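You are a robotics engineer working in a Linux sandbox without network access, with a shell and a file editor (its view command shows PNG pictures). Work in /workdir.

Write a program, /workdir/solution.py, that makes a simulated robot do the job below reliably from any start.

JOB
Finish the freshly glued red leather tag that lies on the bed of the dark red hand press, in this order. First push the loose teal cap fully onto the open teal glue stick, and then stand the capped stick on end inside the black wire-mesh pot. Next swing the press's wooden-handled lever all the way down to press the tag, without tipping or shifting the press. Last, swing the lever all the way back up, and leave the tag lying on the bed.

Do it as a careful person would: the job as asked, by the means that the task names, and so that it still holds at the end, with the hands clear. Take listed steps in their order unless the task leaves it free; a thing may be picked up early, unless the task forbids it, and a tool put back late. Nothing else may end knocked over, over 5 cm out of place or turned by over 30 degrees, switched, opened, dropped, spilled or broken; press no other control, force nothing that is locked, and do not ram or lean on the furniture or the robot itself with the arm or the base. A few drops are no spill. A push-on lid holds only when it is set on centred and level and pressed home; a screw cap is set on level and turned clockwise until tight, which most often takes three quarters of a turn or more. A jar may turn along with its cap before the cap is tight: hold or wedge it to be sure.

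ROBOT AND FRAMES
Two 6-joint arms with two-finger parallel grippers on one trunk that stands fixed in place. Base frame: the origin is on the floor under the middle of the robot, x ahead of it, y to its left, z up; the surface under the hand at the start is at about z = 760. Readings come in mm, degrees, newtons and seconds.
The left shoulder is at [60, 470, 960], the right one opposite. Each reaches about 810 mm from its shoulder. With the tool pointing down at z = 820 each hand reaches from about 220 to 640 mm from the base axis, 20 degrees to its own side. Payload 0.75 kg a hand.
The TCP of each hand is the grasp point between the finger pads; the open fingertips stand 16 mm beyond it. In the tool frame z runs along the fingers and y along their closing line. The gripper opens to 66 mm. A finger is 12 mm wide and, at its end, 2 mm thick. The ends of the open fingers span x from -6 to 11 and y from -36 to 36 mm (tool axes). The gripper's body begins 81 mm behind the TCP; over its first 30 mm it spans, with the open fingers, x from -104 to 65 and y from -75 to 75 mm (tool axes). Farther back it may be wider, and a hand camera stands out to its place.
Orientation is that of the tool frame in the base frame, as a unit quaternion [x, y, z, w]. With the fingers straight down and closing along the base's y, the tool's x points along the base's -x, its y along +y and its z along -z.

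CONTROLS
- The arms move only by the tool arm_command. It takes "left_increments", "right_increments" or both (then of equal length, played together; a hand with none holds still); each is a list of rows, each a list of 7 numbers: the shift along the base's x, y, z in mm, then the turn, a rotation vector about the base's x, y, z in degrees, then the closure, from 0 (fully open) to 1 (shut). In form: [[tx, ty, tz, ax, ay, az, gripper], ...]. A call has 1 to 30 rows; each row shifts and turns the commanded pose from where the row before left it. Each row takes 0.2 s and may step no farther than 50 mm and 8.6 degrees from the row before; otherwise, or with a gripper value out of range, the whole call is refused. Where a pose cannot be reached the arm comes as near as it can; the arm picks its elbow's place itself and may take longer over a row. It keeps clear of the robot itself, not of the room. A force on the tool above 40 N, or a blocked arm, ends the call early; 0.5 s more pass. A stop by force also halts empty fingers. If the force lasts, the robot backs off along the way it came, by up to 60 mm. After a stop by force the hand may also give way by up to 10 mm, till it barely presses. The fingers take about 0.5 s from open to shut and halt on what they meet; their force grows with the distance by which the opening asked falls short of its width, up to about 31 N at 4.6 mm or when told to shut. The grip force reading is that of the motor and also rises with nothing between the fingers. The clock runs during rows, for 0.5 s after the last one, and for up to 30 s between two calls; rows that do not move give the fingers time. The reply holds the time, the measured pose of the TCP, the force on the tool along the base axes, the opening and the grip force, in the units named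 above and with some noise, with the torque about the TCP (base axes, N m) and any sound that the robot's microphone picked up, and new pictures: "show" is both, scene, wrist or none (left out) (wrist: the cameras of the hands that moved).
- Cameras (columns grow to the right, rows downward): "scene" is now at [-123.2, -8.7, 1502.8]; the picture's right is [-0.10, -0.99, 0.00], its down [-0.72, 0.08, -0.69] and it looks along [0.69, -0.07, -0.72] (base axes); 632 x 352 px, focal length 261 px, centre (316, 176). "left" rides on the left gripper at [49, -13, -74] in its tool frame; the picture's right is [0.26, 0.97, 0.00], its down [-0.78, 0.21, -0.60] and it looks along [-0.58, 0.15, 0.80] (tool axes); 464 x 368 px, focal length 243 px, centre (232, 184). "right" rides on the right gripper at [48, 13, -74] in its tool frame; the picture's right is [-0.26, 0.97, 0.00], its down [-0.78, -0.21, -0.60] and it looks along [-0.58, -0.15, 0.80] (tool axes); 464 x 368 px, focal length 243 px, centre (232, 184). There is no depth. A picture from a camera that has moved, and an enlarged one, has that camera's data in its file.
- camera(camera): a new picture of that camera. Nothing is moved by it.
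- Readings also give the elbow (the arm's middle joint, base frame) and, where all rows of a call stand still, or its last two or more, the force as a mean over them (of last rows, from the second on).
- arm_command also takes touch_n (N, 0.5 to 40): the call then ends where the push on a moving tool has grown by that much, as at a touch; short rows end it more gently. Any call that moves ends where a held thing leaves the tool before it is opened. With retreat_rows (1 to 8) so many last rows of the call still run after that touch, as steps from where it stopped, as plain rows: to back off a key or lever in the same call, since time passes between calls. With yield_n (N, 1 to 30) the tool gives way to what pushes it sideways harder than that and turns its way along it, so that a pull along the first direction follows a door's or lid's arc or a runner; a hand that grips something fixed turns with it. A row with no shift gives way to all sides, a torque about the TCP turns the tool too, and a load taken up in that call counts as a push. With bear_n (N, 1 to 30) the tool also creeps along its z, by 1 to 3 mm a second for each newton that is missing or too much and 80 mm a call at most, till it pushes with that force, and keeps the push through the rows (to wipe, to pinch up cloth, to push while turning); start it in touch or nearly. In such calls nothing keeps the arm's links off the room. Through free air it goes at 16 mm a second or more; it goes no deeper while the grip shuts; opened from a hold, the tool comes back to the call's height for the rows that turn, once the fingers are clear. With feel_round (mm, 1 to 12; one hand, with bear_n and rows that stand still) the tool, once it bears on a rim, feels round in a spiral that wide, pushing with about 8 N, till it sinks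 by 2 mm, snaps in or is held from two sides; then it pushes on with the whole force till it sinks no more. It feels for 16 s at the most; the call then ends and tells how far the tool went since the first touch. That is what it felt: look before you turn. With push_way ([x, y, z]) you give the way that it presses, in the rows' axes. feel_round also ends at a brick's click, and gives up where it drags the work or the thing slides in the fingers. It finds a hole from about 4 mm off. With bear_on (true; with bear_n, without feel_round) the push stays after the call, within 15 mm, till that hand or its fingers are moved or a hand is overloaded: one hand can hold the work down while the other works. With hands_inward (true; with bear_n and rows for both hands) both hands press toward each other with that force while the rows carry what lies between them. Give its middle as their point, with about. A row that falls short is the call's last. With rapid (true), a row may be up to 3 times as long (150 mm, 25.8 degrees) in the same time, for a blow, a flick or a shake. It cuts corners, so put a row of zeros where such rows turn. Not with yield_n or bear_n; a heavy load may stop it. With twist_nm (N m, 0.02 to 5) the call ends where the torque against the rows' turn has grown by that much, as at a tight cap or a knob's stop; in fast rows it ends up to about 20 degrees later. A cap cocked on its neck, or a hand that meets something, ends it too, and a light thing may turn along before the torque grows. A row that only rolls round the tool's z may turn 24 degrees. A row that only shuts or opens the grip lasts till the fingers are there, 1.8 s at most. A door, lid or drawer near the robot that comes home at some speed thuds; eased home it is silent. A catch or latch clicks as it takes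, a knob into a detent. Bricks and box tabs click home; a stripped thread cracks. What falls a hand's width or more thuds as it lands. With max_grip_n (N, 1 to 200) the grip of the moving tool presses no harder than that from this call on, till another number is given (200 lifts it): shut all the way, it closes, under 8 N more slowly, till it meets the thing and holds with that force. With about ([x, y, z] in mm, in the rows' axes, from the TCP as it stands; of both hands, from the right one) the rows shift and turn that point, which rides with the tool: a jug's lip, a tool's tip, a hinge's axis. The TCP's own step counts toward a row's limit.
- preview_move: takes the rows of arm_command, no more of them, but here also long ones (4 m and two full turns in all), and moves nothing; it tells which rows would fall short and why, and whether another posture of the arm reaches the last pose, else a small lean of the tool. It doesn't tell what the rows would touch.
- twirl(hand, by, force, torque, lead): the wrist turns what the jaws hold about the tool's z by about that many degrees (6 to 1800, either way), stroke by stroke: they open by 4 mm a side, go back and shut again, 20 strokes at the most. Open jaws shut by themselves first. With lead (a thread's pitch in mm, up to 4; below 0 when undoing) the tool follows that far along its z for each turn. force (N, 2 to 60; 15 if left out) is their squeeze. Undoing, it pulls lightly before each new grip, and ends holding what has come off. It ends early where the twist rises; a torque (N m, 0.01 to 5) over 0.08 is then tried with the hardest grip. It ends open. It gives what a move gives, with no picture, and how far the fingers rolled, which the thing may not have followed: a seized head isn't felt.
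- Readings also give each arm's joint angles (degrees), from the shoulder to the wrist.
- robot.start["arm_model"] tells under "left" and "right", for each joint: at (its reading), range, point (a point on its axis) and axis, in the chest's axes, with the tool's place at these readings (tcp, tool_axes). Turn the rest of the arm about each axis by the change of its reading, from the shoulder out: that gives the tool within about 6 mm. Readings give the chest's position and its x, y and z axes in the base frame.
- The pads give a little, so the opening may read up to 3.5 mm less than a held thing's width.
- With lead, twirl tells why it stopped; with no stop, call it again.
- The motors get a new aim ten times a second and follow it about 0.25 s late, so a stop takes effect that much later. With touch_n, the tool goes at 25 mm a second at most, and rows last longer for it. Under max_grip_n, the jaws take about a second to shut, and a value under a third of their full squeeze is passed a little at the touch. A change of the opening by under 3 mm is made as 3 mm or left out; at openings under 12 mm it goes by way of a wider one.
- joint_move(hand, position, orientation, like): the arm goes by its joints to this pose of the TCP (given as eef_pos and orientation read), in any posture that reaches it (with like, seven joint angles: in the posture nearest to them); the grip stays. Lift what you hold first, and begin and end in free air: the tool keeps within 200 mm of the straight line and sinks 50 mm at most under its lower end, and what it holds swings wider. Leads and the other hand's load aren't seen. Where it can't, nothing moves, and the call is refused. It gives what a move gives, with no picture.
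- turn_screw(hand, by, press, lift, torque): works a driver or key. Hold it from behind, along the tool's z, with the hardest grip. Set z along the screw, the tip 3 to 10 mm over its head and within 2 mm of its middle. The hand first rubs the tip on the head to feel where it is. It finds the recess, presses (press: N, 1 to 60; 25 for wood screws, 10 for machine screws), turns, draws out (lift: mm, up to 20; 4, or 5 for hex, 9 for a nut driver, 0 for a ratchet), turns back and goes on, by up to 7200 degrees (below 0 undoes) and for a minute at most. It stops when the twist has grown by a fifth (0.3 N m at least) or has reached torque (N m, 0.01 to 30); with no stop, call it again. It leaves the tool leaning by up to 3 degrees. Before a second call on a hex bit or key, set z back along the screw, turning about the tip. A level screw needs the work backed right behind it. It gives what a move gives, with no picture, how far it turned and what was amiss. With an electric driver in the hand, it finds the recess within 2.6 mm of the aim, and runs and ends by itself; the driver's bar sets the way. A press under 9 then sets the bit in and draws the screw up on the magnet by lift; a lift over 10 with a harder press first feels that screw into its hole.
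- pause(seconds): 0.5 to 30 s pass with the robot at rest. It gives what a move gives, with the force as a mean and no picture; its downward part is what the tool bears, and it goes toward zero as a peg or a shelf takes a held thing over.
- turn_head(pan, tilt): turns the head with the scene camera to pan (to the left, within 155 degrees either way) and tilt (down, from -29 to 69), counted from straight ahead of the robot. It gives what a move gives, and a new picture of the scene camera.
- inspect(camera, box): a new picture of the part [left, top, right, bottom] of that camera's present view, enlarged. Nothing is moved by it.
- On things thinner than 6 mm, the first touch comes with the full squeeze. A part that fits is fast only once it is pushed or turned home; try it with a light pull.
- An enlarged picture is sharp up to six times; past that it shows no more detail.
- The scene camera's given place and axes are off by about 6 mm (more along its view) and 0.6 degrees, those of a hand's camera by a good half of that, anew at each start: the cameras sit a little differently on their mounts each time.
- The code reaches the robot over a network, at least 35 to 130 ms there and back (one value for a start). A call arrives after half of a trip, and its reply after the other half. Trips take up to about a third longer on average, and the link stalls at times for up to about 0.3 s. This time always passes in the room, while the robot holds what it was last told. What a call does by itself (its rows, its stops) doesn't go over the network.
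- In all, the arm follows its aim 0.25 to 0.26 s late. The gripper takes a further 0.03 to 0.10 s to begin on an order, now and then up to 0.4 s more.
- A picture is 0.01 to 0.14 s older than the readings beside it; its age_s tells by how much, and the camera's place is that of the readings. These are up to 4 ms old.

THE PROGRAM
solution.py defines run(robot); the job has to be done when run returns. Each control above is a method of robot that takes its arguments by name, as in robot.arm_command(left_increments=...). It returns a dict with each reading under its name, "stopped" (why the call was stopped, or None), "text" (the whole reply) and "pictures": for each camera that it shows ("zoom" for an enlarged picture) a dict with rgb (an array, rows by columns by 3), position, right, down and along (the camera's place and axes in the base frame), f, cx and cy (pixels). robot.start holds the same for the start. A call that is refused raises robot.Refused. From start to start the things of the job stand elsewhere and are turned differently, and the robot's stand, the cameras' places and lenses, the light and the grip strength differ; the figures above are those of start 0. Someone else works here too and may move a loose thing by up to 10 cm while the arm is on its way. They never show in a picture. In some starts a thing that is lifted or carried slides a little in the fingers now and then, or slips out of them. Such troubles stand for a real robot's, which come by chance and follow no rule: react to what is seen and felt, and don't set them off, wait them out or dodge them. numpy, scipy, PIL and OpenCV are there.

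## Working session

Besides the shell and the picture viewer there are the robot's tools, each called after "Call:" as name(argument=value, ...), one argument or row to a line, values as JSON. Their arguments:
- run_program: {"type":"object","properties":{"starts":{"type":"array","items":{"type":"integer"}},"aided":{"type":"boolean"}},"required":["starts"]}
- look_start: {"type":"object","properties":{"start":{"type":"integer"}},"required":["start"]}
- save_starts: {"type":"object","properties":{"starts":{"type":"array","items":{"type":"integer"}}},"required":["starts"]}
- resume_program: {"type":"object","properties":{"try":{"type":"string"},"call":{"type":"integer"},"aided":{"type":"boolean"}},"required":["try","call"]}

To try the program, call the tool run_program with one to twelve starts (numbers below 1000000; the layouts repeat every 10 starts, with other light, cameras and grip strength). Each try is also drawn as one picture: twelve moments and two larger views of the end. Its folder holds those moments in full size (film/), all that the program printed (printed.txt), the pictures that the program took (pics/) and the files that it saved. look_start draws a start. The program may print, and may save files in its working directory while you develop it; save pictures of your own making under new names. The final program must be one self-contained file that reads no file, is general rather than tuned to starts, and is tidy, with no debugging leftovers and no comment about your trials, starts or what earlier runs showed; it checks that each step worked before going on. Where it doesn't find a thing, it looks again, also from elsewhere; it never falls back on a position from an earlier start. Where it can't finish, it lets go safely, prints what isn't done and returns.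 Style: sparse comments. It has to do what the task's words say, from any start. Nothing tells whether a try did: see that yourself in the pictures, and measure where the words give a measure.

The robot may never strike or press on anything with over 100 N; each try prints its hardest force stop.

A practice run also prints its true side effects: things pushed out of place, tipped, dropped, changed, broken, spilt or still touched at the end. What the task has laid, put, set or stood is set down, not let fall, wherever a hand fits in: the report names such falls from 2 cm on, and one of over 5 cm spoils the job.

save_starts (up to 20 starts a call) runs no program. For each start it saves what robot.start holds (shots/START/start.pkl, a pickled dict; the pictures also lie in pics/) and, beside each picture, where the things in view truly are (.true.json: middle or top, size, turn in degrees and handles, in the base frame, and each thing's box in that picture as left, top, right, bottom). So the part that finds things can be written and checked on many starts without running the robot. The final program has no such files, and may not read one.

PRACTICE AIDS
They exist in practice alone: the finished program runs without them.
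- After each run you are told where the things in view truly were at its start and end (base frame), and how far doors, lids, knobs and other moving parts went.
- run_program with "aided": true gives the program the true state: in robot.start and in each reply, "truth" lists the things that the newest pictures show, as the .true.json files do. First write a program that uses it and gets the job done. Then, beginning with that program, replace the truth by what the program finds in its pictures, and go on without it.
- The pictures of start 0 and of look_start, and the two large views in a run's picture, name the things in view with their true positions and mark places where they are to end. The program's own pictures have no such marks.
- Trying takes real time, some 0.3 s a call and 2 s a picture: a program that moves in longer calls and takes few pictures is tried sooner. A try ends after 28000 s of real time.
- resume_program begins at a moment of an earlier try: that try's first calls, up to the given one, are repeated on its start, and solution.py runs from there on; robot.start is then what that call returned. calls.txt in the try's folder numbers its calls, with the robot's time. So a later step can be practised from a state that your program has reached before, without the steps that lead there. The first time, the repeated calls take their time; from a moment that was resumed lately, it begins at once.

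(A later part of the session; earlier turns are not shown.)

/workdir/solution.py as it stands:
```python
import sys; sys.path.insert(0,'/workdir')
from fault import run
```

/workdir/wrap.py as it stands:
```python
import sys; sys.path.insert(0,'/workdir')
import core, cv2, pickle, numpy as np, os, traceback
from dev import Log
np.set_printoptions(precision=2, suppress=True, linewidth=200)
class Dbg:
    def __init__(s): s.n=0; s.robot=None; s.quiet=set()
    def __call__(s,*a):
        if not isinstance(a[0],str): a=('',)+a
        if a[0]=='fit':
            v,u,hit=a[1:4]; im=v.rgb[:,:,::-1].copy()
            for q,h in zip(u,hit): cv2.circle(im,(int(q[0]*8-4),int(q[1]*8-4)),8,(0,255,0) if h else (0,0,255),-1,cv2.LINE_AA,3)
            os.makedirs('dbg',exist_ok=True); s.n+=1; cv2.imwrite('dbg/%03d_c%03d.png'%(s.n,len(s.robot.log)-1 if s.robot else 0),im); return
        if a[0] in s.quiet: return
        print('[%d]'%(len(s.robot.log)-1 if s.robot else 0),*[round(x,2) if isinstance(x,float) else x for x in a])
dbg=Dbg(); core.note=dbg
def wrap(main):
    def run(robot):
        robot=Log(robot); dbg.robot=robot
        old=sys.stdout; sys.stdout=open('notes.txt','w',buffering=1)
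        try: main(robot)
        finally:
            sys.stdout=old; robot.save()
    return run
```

```bash
cd /workdir && cat build.py && cat fault.py && cat v/faults.json && wc -l src/*
```

```text
import glob,re,sys
src=''.join(open(f).read() for f in sorted(glob.glob('/workdir/src/*.py')))
open('/workdir/core.py','w').write(src)
final=re.sub(r'def note\(\*args\):\n    pass\n\n\n','',src)
final=re.sub(r'(?m)^ *note\(.*\)\n','',final)
assert 'note(' not in final
compile(final,'final','exec')
open('/workdir/final.py','w').write(final)
if sys.argv[1:]==['final']: open('/workdir/solution.py','w').write(final)
if sys.argv[1:]==['dev']: open('/workdir/solution.py','w').write("import sys; sys.path.insert(0,'/workdir')\nfrom wrap import *\ndbg.quiet={'settle'}\nrun=wrap(core.run)\n")
print(len(final.splitlines()),'lines')
if sys.argv[1:]==['fault']: open('/workdir/solution.py','w').write("import sys; sys.path.insert(0,'/workdir')\nfrom fault import run\n")
"""Practice only: fakes drops (opens the fingers) and moved things (shifts the program's belief)."""
from wrap import *
import re, json
from core import norm
class Faulty:
    def __init__(s,robot,plan):
        s.r=robot; s.start=robot.start; s.Refused=robot.Refused; s.plan=plan; s.job=None; s.count={}
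    def __getattr__(s,n): return getattr(s.r,n)
    def arm_command(s,**kw):
        side='left' if 'left_increments' in kw else 'right'
        arm=s.job.arms[side=='right']; rows=kw[side+'_increments']
        if arm.holding and np.abs(np.array(rows)[:,:3]).sum()>0.1:
            k=s.count[arm.holding.name]=s.count.get(arm.holding.name,0)+1
            for f in s.plan:
                h=arm.in_room(arm.held).base[2]-760 if f[0]=='drop' else 0
                if f[0]=='drop' and f[1]==arm.holding.name and (f[2]==k or k>3 and h<-f[2]):
                    f[2]=999
                    n=max(int(len(rows)*f[3]),1)
                    go=rows[n-1][:6] if n<len(rows) else [0]*6
                    tw=np.array(f[4] if len(f)>4 else [0]*6,float); m=int(max(norm(tw[3:])/8,norm(tw[:3])/25))+1; tw/=m
                    s.r.arm_command(**{side+'_increments':rows[:n]})
                    s.r.arm_command(**{side+'_increments':[[*tw,1]]*m+[[0]*6+[1]]*2+[[0]*6+[0.45]]*3})
                    r=s.r.arm_command(**{side+'_increments':[[0]*6+[1]]*(len(f)<6)+[[*-tw,1]]*m+[[0]*6+[1]]*2})
                    r=dict(s.r.joint_move(hand=side,position=r[side+'_eef_pos'],orientation=r[side+'_orientation'],like=r[side+'_joint angles']))
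                    r['stopped']='FAKE: held thing left the tool'; print('FAULT drop',f,r[side+'_eef_pos']); return r
        return s.r.arm_command(**kw)
def main(robot):
    start=re.search(r'start(\d+)',os.getcwd()).group(1)
    plan=json.load(open('/workdir/v/faults.json')).get(start,[])
    robot=Faulty(robot,plan); init,survey=core.Job.__init__,core.Job.survey; n=[0]
    def init2(self,r): init(self,r); robot.job=self
    def survey2(self):
        survey(self); n[0]+=1
        for f in plan:
            if f[0]=='shift' and f[2]==n[0]: getattr(self,f[1]).base[:2]+=f[3:5]; print('FAULT shift',f)
    core.Job.__init__,core.Job.survey=init2,survey2
    try: core.run(robot)
    finally: core.Job.__init__,core.Job.survey=init,survey
dbg.quiet={'settle'}
run=wrap(main)
{"234":[["drop","cap",3,1.0,[0,0,0,0,0,0]]],
 "239":[["drop","cap",5,1.0,[0,0,0,0,0,0]]],
 "240":[["drop","cap",-85,0.0,[0,0,0,0,0,0]]],
 "241":[["drop","cap",-73,0.0,[0,0,0,0,0,0]]],
 "242":[["drop","capped stick",-115,0.0,[0,0,0,0,0,0]]],
 "248":[["drop","capped stick",-80,0.0,[0,0,0,0,0,0]]]
}
  246 src/a_base.py
  330 src/b_see.py
  277 src/c_arm.py
  138 src/d_plan.py
  547 src/e_job.py
 1538 total
```

```bash
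cd /workdir && cat src/e_job.py
```

```text
# ---------------------------------------------------------------- the job

HEAD_LOOKS = [(0, 50, (260, 700), (-300, 300)), (-20, 48, (200, 800), (-520, 60)), (20, 48, (200, 800), (-60, 520))]
HAND_LOOKS = [(330, 130, -10), (420, 30, -45), (400, 300, 0)]
SPOTS = [np.array([x, y, TABLE]) for x in range(320, 450, 20) for y in range(-280, 281, 35)]


class Job:
    def __init__(self, robot):
        self.robot = robot
        self.arms = [Arm(robot, 'left'), Arm(robot, 'right')]
        for arm in self.arms:
            arm.calibrate()
        self.cap = self.stick = self.pot = self.press = self.shape = self.overview = None
        self.seated = self.pressed = False
        self.failures = 0

    # ------------------------------------------------------------ getting about

    def obstacles(self, *without):
        things = [(self.cap, RADIUS, CAP_HEIGHT), (self.stick, RADIUS, CAPPED.height), (self.pot, POT_RADIUS, POT_HEIGHT)]
        things = [thing for thing in things if thing[0] is not None and thing[0] not in without]
        return things + (press_cylinders(self.press) if self.press else [])

    def go(self, arm, p, r, without=()):
        arm.play(route(arm, p, r, self.obstacles(*without)), rest=1)

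    def park(self, arm):
        p = np.array([260.0, 330.0 * arm.sign, 1100.0])
        arm.closure = float(bool(arm.holding))
        if norm(arm.aim_p - p) > 1:
            self.go(arm, p, attitude(-20 * arm.sign, 0))
        if not arm.calibrated and not arm.holding:
            arm.calibrate()

    # ------------------------------------------------------------ finding things

    def outlooks(self):
        """Pictures of the table, each with a way to enlarge a place: from the head, then from the hands."""
        for pan, tilt, (near, far), sides in HEAD_LOOKS:
            wide = View(self.robot.turn_head(pan=pan, tilt=tilt)['pictures']['scene'])

            def enlarge(points, margin):
                return View(self.robot.inspect(camera='scene', box=frame(wide, points, margin))['pictures']['zoom'])

            yield enlarge(np.array([[x, y, z] for x, z in ((near, TABLE), (far, TABLE + 140)) for y in sides]), 0), enlarge
        for arm in self.arms[::-1]:
            for x, y, heading in HAND_LOOKS:
                self.go(arm, np.array([x, y * arm.sign, TABLE + 290]), attitude(heading * arm.sign, 0))
                yield arm.look(), arm.zoom
            self.park(arm)

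    def survey(self):
        for arm in self.arms:
            self.park(arm)
        press, pot, things, self.overview = None, None, [], None
        for view, enlarge in self.outlooks():
            self.overview = self.overview or view
            press = press or find_press(view, self.press)
            pot = pot or find_pot(view)
            things += [(merit, shape, press.raise_onto(body, view.at) if press and body else body)
                       for merit, shape, body in teal_things(view, enlarge)]
            if pot and self.seated and not likeliest(things, CAPPED)[0]:
                things += stick_in(enlarge(pot.point(45), 70), pot)
            self.press, self.pot = press or self.press, pot or self.pot
            self.shape, self.stick = likeliest(things, OPEN, CAPPED)
            self.cap = None if self.shape is CAPPED else likeliest(things, CAP)[1]
            note('survey', self.shape and self.shape.name, *[b and b.base for b in (self.cap, self.stick, pot)], press and press.origin)
            if self.shape is OPEN:
                self.seated = False
            if press and pot and (self.shape is CAPPED or self.stick and self.cap):
                return
        raise Trouble('not all things of the job are in sight')

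    def track(self, arm, shape, guess, span=10, most=7):
        view = arm.zoom([guess.base, guess.point(shape.height)], 14 + span / 2)
        body = fit_freely(view if shape is arm.holding else arm.past_load(view), shape.parts, guess, span, most)
        note('track', shape.name, body.base, np.degrees(body.axis[:2]), np.array(body.shares))
        return body

    def sight(self, arm, shape, guess):
        """Find a teal thing with the hand's camera, also if it has been moved."""
        view = arm.past_load(arm.look())
        found = []
        for blob in teal_blobs(view, view.scale(guess.point(shape.middle))):
            body, misfit = fit_blob(view, shape, blob, guess)
            shift = body.base - guess.base
            note('blob', shift, misfit)
            if norm(shift) < 135 and abs(shift[2]) < 35 and misfit < 2:
                found.append((misfit + abs(shift[2]) / 20, body, 10))
        for doubt, body, span in sorted(found, key=lambda f: f[0])[:2] + [(2, guess, 24)]:
            body = self.track(arm, shape, body, span)
            if body.score > (0.42 if doubt < 1.5 else 0.62) and angle(body.axis, guess.axis) < 12:
                return arm.level_by(body)
        raise Trouble(f'the {shape.name} is not where it was seen')

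    def follow(self, arm, shape, guess):
        body = self.track(arm, shape, guess)
        if body.score > 0.55 and norm(body.base - guess.base) < 12 and angle(body.axis, guess.axis) < 8:
            return arm.level_by(body)
        return self.sight(arm, shape, guess)

    def follow_pot(self, arm, guess, span):
        def sure(pot):
            sides, rim, foot = pot.shares
            return rim > (0.75 if span > 15 else 0.55) or pot.score > 0.75 and min(sides, foot) > 0.6

        view = arm.past_load(arm.look())
        pot = fit_body(view, POT, guess, span, 3.0, 0.03 if span > 10 else np.array([0.3, 0.3, 0.6]))
        if not sure(pot) and span > 10:
            moved = find_pot(view)
            pot = fit_body(view, POT, Body(moved.base, guess.axis), 16, 3.0, 0.03) if moved else pot
        note('follow pot', pot.base, np.degrees(pot.axis[:2]), np.array(pot.shares))
        if not sure(pot):
            raise Trouble('the pot is not where it was seen')
        return pot

    def follow_press(self, arm, guess, span):
        """Find the press with the hand's camera, and correct the tool's attitude by it."""
        press = fit_press(arm.look(), guess, span)
        rotation = guess.axes @ press.axes.T
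        if press.score < 0.4 or norm(turn_of(rotation)) > np.radians(9):
            raise Trouble('the press is not where it was seen')
        arm.correct(rotation)
        press.origin, press.axes = arm.p + rotation @ (press.origin - arm.p), guess.axes
        return press

    # ------------------------------------------------------------ taking and setting down

    def approach(self, arm, shape, body, heading, tilt):
        """Point the open fingers at a thing from a little way off, and find it with the hand's camera."""
        r = attitude(heading, tilt)
        self.park(self.arms[arm is self.arms[0]])
        arm.closure = 0.25 if body.upright() else 0.48
        back = 70 if shape is not CAP and body.upright() else 110
        self.go(arm, grip_point(shape, body) - r @ (TIP + [0, 0, back]), r, [self.cap if shape is CAP else self.stick])
        seen = self.sight(arm, shape, body)
        if norm((seen.base - body.base)[:2]) > 45 + 15 * self.failures:
            raise Trouble(f'the {shape.name} has been moved')
        return seen

    def grasp(self, arm, shape, body, heading, tilt):
        """After the approach, shut the fingers across a thing that stands or lies."""
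        def direction():
            return arm.bearing(body.base) if body.upright() else heading_of(body.axis)

        def hold():
            return grip_point(shape, body), attitude(direction() + aside, tilt)

        expected, aside = body, between(heading, direction())
        if not body.upright():
            aside = 180 * round(aside / 180)
        for back in (50, 20, 0, 0, 0, 0):
            if norm((body.base - expected.base)[:2]) > 40:
                raise Trouble(f'the {shape.name} has been moved')
            tip, r = hold()
            arm.settle(tip - r @ (TIP + [0, 0, back]), r, 1.0 + back / 15, 4)
            body = self.follow(arm, shape, body)
            miss = arm.r.T @ (hold()[0] - arm.tip())
            note('grasp', back, miss)
            if back == 0 and np.all(np.abs(miss) < [2, 2.5, 2.5]):
                break
        else:
            raise Trouble(f'the fingers did not get round the {shape.name}')
        held = arm.in_hand(body)
        arm.grip(0)
        note('gap', arm.gap)
        if not 16.5 < arm.gap < 22:
            arm.grip(45)
            raise Trouble(f'the {shape.name} is not between the fingers')
        arm.holding, arm.held = shape, held

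    def lift(self, arm):
        if arm.holding is CAP:
            self.cap = None
        else:
            self.stick = None
        arm.steer(arm.p + 35 * UP, arm.r)
        self.feel(arm)

    def feel(self, arm):
        """Look anew how the thing lies in the fingers."""
        shape, guess = arm.holding, arm.in_room(arm.held)
        body = self.track(arm, shape, guess, 6)
        if body.score < 0.6:
            body = max(body, self.track(arm, shape, guess, 16, 22), key=lambda body: body.score)
        if arm.gap > 12 and body.score > 0.4:
            arm.held = arm.in_hand(body)
            return
        if shape is CAPPED and arm.gap > 12:
            cap = self.track(arm, CAP, Body(guess.point(SEAT), guess.axis), 6)
            if cap.score > 0.5 and body.shares[0] < 0.3:
                arm.holding, arm.held, self.seated = CAP, arm.in_hand(cap), False
                raise Trouble('the cap has come off')
        raise Trouble(f'the {shape.name} has slipped')

    def set_down(self, arm, depth, gap):
        """Lower the held thing by up to depth till it stands, let go and rise."""
        if not arm.lower(depth):
            raise Trouble(f'the {arm.holding.name} found nothing to stand on')
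        self.let_go(arm, gap)

    def let_go(self, arm, gap):
        r, start = arm.r, arm.p
        arm.grip(gap)
        arm.play([], rest=2)
        arm.holding = arm.held = None
        for rise in (6, 14, 30, 55):
            arm.settle(start + rise * UP, r, 3, 1)

    def put_aside(self, arm):
        """Set the held thing down on a clear spot, standing if the hand can turn it that far."""
        def pose(spot, heading, height):
            r = attitude(heading, tilt)
            lowest = (arm.held.hull(RADIUS, arm.holding.height) @ r[2]).min()
            return spot + height * UP - np.r_[r[:2] @ arm.held.point(arm.holding.height / 2), lowest], r

        def cost(place):
            spot, aside = place
            p, r = pose(spot, arm.bearing(spot) + aside, 0)
            body = Body(p + r @ arm.held.base, r @ arm.held.axis)
            later = 0 if body.axis[2] > 0.7 else min(hold_cost(hand, *hold, grip_point(arm.holding, body), (0, 110), obstacles)
                                                     for hand in self.arms for hold in raising_holds(body))
            return (pose_cost(arm, p, r, 45, obstacles) + later + crowding(spot) + abs(norm(spot - arm.shoulder) - 520) / 5
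                    + max(abs(arm.wrist(p, r)[0] - 350) - 130, 0) + 0.2 * abs(aside))

        def crowding(spot):
            room = min(cylinder_distance(spot[None] + 10 * UP, *obstacle)[0] for obstacle in obstacles)
            return max(120 - room, 0) / 2 + 5 * max(clutter(self.overview, spot) - 8, 0)

        obstacles, tilt = self.obstacles(), setting_tilt(arm.holding, arm.held)
        spots = sorted(SPOTS, key=lambda spot: crowding(spot) + abs(norm(spot - arm.shoulder) - 520) / 5)[:20]
        spot, aside = min(((spot, aside) for spot in spots for aside in range(-90, 91, 15)), key=cost)
        heading = arm.bearing(spot) + aside
        note('aside', spot, aside, tilt, cost((spot, aside)))
        self.go(arm, np.r_[arm.aim_p[:2], max(arm.aim_p[2], TABLE + 190)], arm.aim_r)
        self.go(arm, spot + 210 * UP, attitude(arm.bearing(spot), 5))
        self.go(arm, *pose(spot, heading, 50))
        arm.settle(*pose(spot, heading, 22), 3, 3)
        self.set_down(arm, 40, 45)

    def examine(self, shape, body):
        """Judge from near by which way a thing points that seems to lie."""
        middle, obstacles = body.point(shape.middle), self.obstacles(body)
        arm, *hold = slanted_hold(self.arms, [(heading, 10, 0) for heading in range(-150, 151, 30)], middle, [130], obstacles)
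        self.go(arm, middle - attitude(*hold) @ (TIP + [0, 0, 130]), attitude(*hold))
        _, seen = likeliest(teal_things(arm.look(), arm.zoom), shape)
        if not seen or seen.upright():
            return seen or body
        seen = Body(middle - shape.middle * seen.axis, seen.axis)
        if shape is CAP:
            ways = [(heading_of(k * seen.axis), tilt, 30 - tilt) for k in (1, -1) for tilt in (30, 15)]
            arm, heading, tilt = slanted_hold(self.arms, ways, middle, [110], obstacles)
            seen = seen.reversed(CAP_HEIGHT) if seen.axis @ level(heading) > 0 else seen
            close = self.approach(arm, CAP, seen, heading, tilt)
            seen = seen.reversed(CAP_HEIGHT) if hollow(arm.zoom(close.point(10), 25), close) else seen
        return seen

    def stand_up(self, shape, body):
        """Turn a lying thing upright, or else lay it where that can be done; a cap on its head is laid on its side."""
        if body.upright():
            ways = [(heading, tilt, 0) for heading in range(-150, 151, 30) for tilt in (-22, 40)]
        else:
            ways = [(*hold, 0) for hold in raising_holds(body)]
            ways += [(heading_of(k * body.axis), tilt, 70) for k in (1, -1) for tilt in (0, 15, 30)]
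        arm, *hold = slanted_hold(self.arms, ways, grip_point(shape, body), (0, 40, 110), self.obstacles(body))
        self.grasp(arm, shape, self.approach(arm, shape, body, *hold), *hold)
        if body.upright():
            arm.held = arm.held.reversed(CAP_HEIGHT)
        self.lift(arm)
        self.put_aside(arm)

    def take_stick(self, places=()):
        """Grip the standing stick with the hand and tilt that also serve the other places."""
        def tips(arm):
            return [([self.stick.point(self.shape.grip), self.stick.point(130)], 50), *(place(arm) for place in places)]

        options = [choose_hold([arm], tips(arm), self.obstacles(self.stick, *[self.pot] * len(places))) for arm in self.arms]
        _, arm, tilt, (heading, *_) = min(options, key=lambda option: option[0])
        note('hold', arm.side, tilt, heading)
        self.grasp(arm, self.shape, self.approach(arm, self.shape, self.stick, heading, tilt), heading, tilt)
        return arm

    def recover(self):
        """Set down what a hand still holds, and clear both hands."""
        for arm in self.arms:
            if arm.holding and arm.gap > 12:
                base = arm.in_room(arm.held).base
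                if arm.holding is CAP and self.stick and norm(base - self.stick.point(64)) < 9:
                    self.let_go(arm, 45)
                else:
                    arm.steer(arm.p + max(TABLE + POT_HEIGHT + 20 - base[2], 0) * UP, arm.r)
                    self.put_aside(arm)
            arm.holding = arm.held = None
            if arm.p[2] < TABLE + 200:
                arm.steer(arm.p + 60 * UP, arm.r)

    # ------------------------------------------------------------ the cap

    def cap_stick(self):
        if not self.stick_stands():
            return self.stand_up(self.shape, self.stick)
        if self.shape is CAPPED:
            arm = self.take_stick()
            self.stick = arm.in_room(arm.held)
            arm.holding, arm.held = CAP, Body(arm.held.point(SEAT + 1), arm.held.axis)
            return self.fit_cap(arm, arm.r)
        if norm((self.cap.point(10) - self.stick.base)[:2]) < 58:
            arm = self.take_stick()
            self.lift(arm)
            return self.put_aside(arm)
        if not self.cap.upright():
            self.cap = self.examine(CAP, self.cap)
        if not self.cap.upright():
            return self.stand_up(CAP, self.cap)
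        places = [([self.cap.point(6), self.cap.point(70)], 50), (self.over_stick(), 20)]
        _, arm, tilt, (heading, _) = choose_hold(self.arms, places, self.obstacles(self.cap, self.stick))
        note('hold', arm.side, tilt, heading)
        cap = self.approach(arm, CAP, self.cap, heading, tilt)
        if hollow(arm.zoom(cap.point(10), 25), cap):
            return self.stand_up(CAP, self.cap)
        self.grasp(arm, CAP, cap, heading, tilt)
        self.lift(arm)
        self.fit_cap(arm, self.reach_stick(arm, tilt))

    def stick_stands(self):
        if not self.stick.upright():
            self.stick = self.examine(self.shape, self.stick)
        return self.stick.upright()

    def over_stick(self):
        return [self.stick.point(66), self.stick.point(115)]

    def cap_pose(self, arm, r, height):
        """The pose, turned least from r, that holds the cap's rim at this height of the stick."""
        r = swing(r @ arm.held.axis, UP) @ r
        r = turn(r[:, 1] * np.radians(angle(-r[:, 2], UP) / 6)) @ r  # the wrist gives by this much under a push
        return self.stick.base + height * UP - r @ arm.held.base, r

    def reach_stick(self, arm, tilt):
        """Carry the cap to just over the glue; gives the hand's attitude."""
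        for _ in range(3):
            expected = self.stick
            cost, heading = best_heading(arm, tilt, self.over_stick(), 20, self.obstacles(expected))
            if cost > 80:
                raise Trouble('the stick is out of reach with this grip')
            r = attitude(heading, tilt)
            p, level_r = self.cap_pose(arm, r, 115)
            self.go(arm, p + 5 * level(heading) - 25 * arm.sign * r[:, 1], level_r)
            self.feel(arm)
            self.stick = self.sight(arm, OPEN, expected)
            if norm((self.stick.base - expected.base)[:2]) < 40:
                break
        arm.settle(*self.cap_pose(arm, r, 97), 3, 3, arm.held.base)
        self.feel(arm)
        self.stick = self.follow(arm, OPEN, self.stick)
        arm.settle(*self.cap_pose(arm, r, 82), 0.9, 3, arm.held.base)
        return r

    def fit_cap(self, arm, r):
        """Lower the cap round the glue and push till it snaps on."""
        forces = [12, 14, 17, 21, 26]
        for _ in range(36):
            height, off = self.cap_on(arm)
            if height > STICK_HEIGHT + 1:
                self.stick = arm.level_by(self.stick)
            if height < 72.3 and off < 2.5:
                if self.push_home(arm, forces.pop(0)):
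                    return self.let_go(arm, 45)
                if not forces:
                    break
                arm.settle(*self.cap_pose(arm, r, 68), 1.5, 2, arm.held.base)
            elif height < 81 and off < np.interp(height, (73, 75), (1.8, 1.2)):
                arm.settle(*self.cap_pose(arm, r, 69), 0.7, 1, arm.held.base)
            else:
                arm.settle(*self.cap_pose(arm, r, 78), 0.9, 3, arm.held.base)
        raise Trouble('the cap does not go on')

    def cap_on(self, arm):
        """How high on the stick the held cap's rim is, and how far off its axis."""
        view = arm.zoom([self.stick.base, self.stick.point(100)], 12)
        cap = fit_freely(view, CAP.parts, arm.in_room(arm.held), 3)
        if cap.score < 0.6:
            cap = max(cap, fit_freely(view, CAP.parts, arm.in_room(arm.held), 8), key=lambda body: body.score)
        if arm.gap < 12 or cap.score < 0.5:
            raise Trouble('the cap has slipped')
        arm.held = arm.in_hand(cap)
        stick = fit_freely(arm.past_load(view), BAND + KNOB, self.stick, 6)
        if stick.score < 0.75:
            stick = max(stick, fit_freely(view, BAND + KNOB, Body(cap.point(-62), cap.axis), 8), key=lambda body: body.score)
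        height = (cap.base - stick.base) @ stick.axis
        note('rel', height, (cap.base - stick.point(height))[:2], angle(cap.axis, stick.axis), stick.score, cap.score, np.degrees(stick.axis[:2]), arm.force[2])
        if stick.score < 0.5:
            raise Trouble('the stick is not under the cap')
        self.stick = stick
        return height, norm(cap.base - stick.point(height))

    def push_home(self, arm, force):
        heard = len(arm.sounds)
        arm.push_in(force)
        height, _ = self.cap_on(arm)
        clicks = [sound for sound in arm.sounds[heard:] if sound in ('snap', 'pop')]
        note('push', force, arm.sounds[heard:])
        self.seated = height < SEAT + 2.5 and (clicks[-1] == 'snap' if clicks else force > 25)
        return self.seated

    # ------------------------------------------------------------ the pot

    def viewpoint(self, arm, pot, p, r):
        """A pose near this one from which the hand's camera sees the pot past the fingers and their load."""
        def merit(spot):
            view = arm.foresee(spot, r)
            view.hide(spot + arm.held.hull(RADIUS + 2, CAPPED.height) @ r.T)
            around = [round_outline(view, POT, pot.base + 15 * level(a), UP)[0] for a in range(0, 360, 90)]
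            room = min(clearance(arm, spot, r, 20, self.obstacles()), 30, REACH + 30 - arm.stretch(spot, r))
            return view.visible(np.vstack(around)).mean() + room / 20 - norm(spot - p) / 1000

        ahead = unit(np.cross(r[:, 1], UP))
        return max((p - back * ahead + side * r[:, 1] for back in range(0, 200, 40) for side in (-110, -70, 70, 110)), key=merit), r

    def stand_in_pot(self):
        def tips(arm, pot):
            return [pot.point(height) + 15 * level(arm.bearing(pot.base)) for height in (76, 185)]

        def pose(height, short=0):
            heading = arm.bearing(pot.base) + aside
            r = attitude(heading, tilt)
            r = swing(r @ arm.held.axis, UP) @ r
            beyond = min(0.55 * tilt, 19) * np.interp(height, (35, 90), (1, 0.3))
            return pot.point(height) + (beyond - short) * level(heading) - r @ arm.held.base, r

        if not self.stick_stands():
            return self.stand_up(CAPPED, self.stick)
        arm = self.take_stick([lambda arm: (tips(arm, self.pot), 28)])
        self.lift(arm)
        for _ in range(3):
            pot, tilt = Body(self.pot.base, UP), upright_tilt(arm.held)
            cost, heading = best_heading(arm, tilt, tips(arm, pot), 28, self.obstacles(self.pot))
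            if cost > 80 or not -5 < tilt < 52:
                raise Trouble('the pot is out of reach with this grip')
            aside = heading - arm.bearing(pot.base)
            self.go(arm, *self.viewpoint(arm, pot, *pose(POT_HEIGHT + 25)))
            self.feel(arm)
            self.pot = self.follow_pot(arm, pot, 25)
            if norm((self.pot.base - pot.base)[:2]) < 40:
                break
        pot = self.pot
        self.go(arm, *pose(POT_HEIGHT + 30, 0.8 * tilt))
        arm.settle(*pose(POT_HEIGHT + 18, 0.8 * tilt), 4, 2, arm.held.point(70))
        for height, span in ((POT_HEIGHT + 10, 14), (70, 8), (35, 6), (POT_FLOOR + 12, 4)):
            self.feel(arm)
            self.pot = pot = self.follow_pot(arm, pot, span)
            arm.settle(*pose(height), 2, 4, arm.held.point(70))
        self.set_down(arm, 20, 28)

    # ------------------------------------------------------------ the lever

    def work_lever(self):
        """Push the handle down in the groove between the fingertips, and let its spring bring it up against them."""
        def pose(rise, off=0, back=0):
            r = press.axes @ turn([-np.radians(lean), 0, 0]) @ attitude(0, 12)
            aside = (trim + lean / 6) * press.axes[:, 1]
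            return press.on_lever(PUSH[0], PUSH[1] + off, rise) + aside - r @ (GROOVE + [0, 0, back]), r

        def swing_to(end, step):
            nonlocal asked, trim
            rises = np.linspace(asked, end, int(abs(end - asked) / step) + 2)
            free = arm.trace(map(pose, rises[1:]), pose(asked), bias, rest=2, may_stop=True)
            x, y, z = press.axes.T @ (arm.p + arm.r @ GROOVE - press.point(PIVOT))
            reached = np.degrees(np.arctan2(z, -x) - np.arctan2(PUSH[1], PUSH[0]))
            asked, trim = end if free else reached, np.clip(trim - 0.6 * (y - lean / 6), -6, 6)
            bias[:] *= free
            note('lever', end, reached, y, arm.gap, arm.force)
            return reached

        press, trim, lean = self.press, 0.0, 0.0
        arm = min(self.arms, key=lambda arm: arm.stretch(*pose(LEVER_UP)))
        while arm.stretch(*pose(LEVER_UP + 3)) > 572 and abs(lean) < 18:
            lean += 3 * arm.sign
        note('lean', lean, arm.stretch(*pose(LEVER_UP + 3)))
        self.go(arm, *pose(LEVER_UP, -50, 110))
        press = self.follow_press(arm, press, 25)
        arm.settle(*pose(LEVER_UP, -10, 60), 2, 3, GROOVE)
        press = self.follow_press(arm, press, 10)
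        if press.handle < 0.4:
            raise Trouble('the handle is not where it was seen')
        arm.closure = 1 - GROOVE_GAP / OPENING
        arm.settle(*pose(LEVER_UP, 12, 50), 3, 2, GROOVE)
        arm.settle(*pose(LEVER_UP + 3), 1.5, 4, GROOVE)
        asked, bias = LEVER_UP + 3, arm.bias
        reached = [swing_to(end, 2) for end in (44, 32, 18, 7)]
        for end in range(2, -20, -3):
            reached.append(swing_to(end, 0.5))
            down = reached[-3] - reached[-1] < 2 and -7 < reached[-1] < 2.5
            if down or reached[-1] < -7 or reached[-1] - end > 13:
                break
        if reached[-1] < -7:
            arm.move(arm.aim_p - 80 * press.axes[:, 0])
            arm.move(arm.aim_p + 100 * UP)
        else:
            for end in (reached[-1], 7, 28, LEVER_UP + 6):
                swing_to(end, 1 if end < 10 else 2)
            self.pressed = down
            arm.move(arm.aim_p - 80 * arm.r[:, 2])
        if not down:
            raise Trouble('the lever did not come to its lower stop')

    # ------------------------------------------------------------ the order of the steps

    def left_to_do(self):
        capped = self.shape is CAPPED and self.seated
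        potted = capped and self.pot and self.stick and norm((self.stick.base - self.pot.base)[:2]) < POT_RADIUS
        swung = self.pressed and self.press.rise > LEVER_UP - 6 and self.press.handle > 0.5
        steps = [(self.cap_stick, 'the cap is not on the glue stick', capped),
                 (self.stand_in_pot, 'the glue stick does not stand in the pot', potted),
                 (self.work_lever, 'the lever has not been swung down and up', swung)]
        while steps and steps[0][2]:
            steps.pop(0)
        return steps


def run(robot):
    job = Job(robot)
    for rounds_left in range(14, -1, -1):
        try:
            job.survey()
            if not job.left_to_do() or not rounds_left or job.failures > 3:
                break
            job.left_to_do()[0][0]()
            job.failures = 0
        except (Trouble, robot.Refused) as trouble:
            print(f'Trouble: {trouble}.')
            job.failures += 1
            try:
                job.recover()
            except (Trouble, robot.Refused) as trouble:
                print(f'Trouble: {trouble}.')
            if job.failures > 4:
                break
    faults = [text for _, text, _ in job.left_to_do()]
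    if not faults and not job.stick.upright():
        faults.append('the glue stick leans in the pot')
    if job.press and job.press.tag < 0.5:
        faults.append('the tag does not lie on the bed')
    print('Not done: ' + '; '.join(faults) + '.' if faults else 'Done: the capped stick stands in the pot and the tag is pressed.')
```

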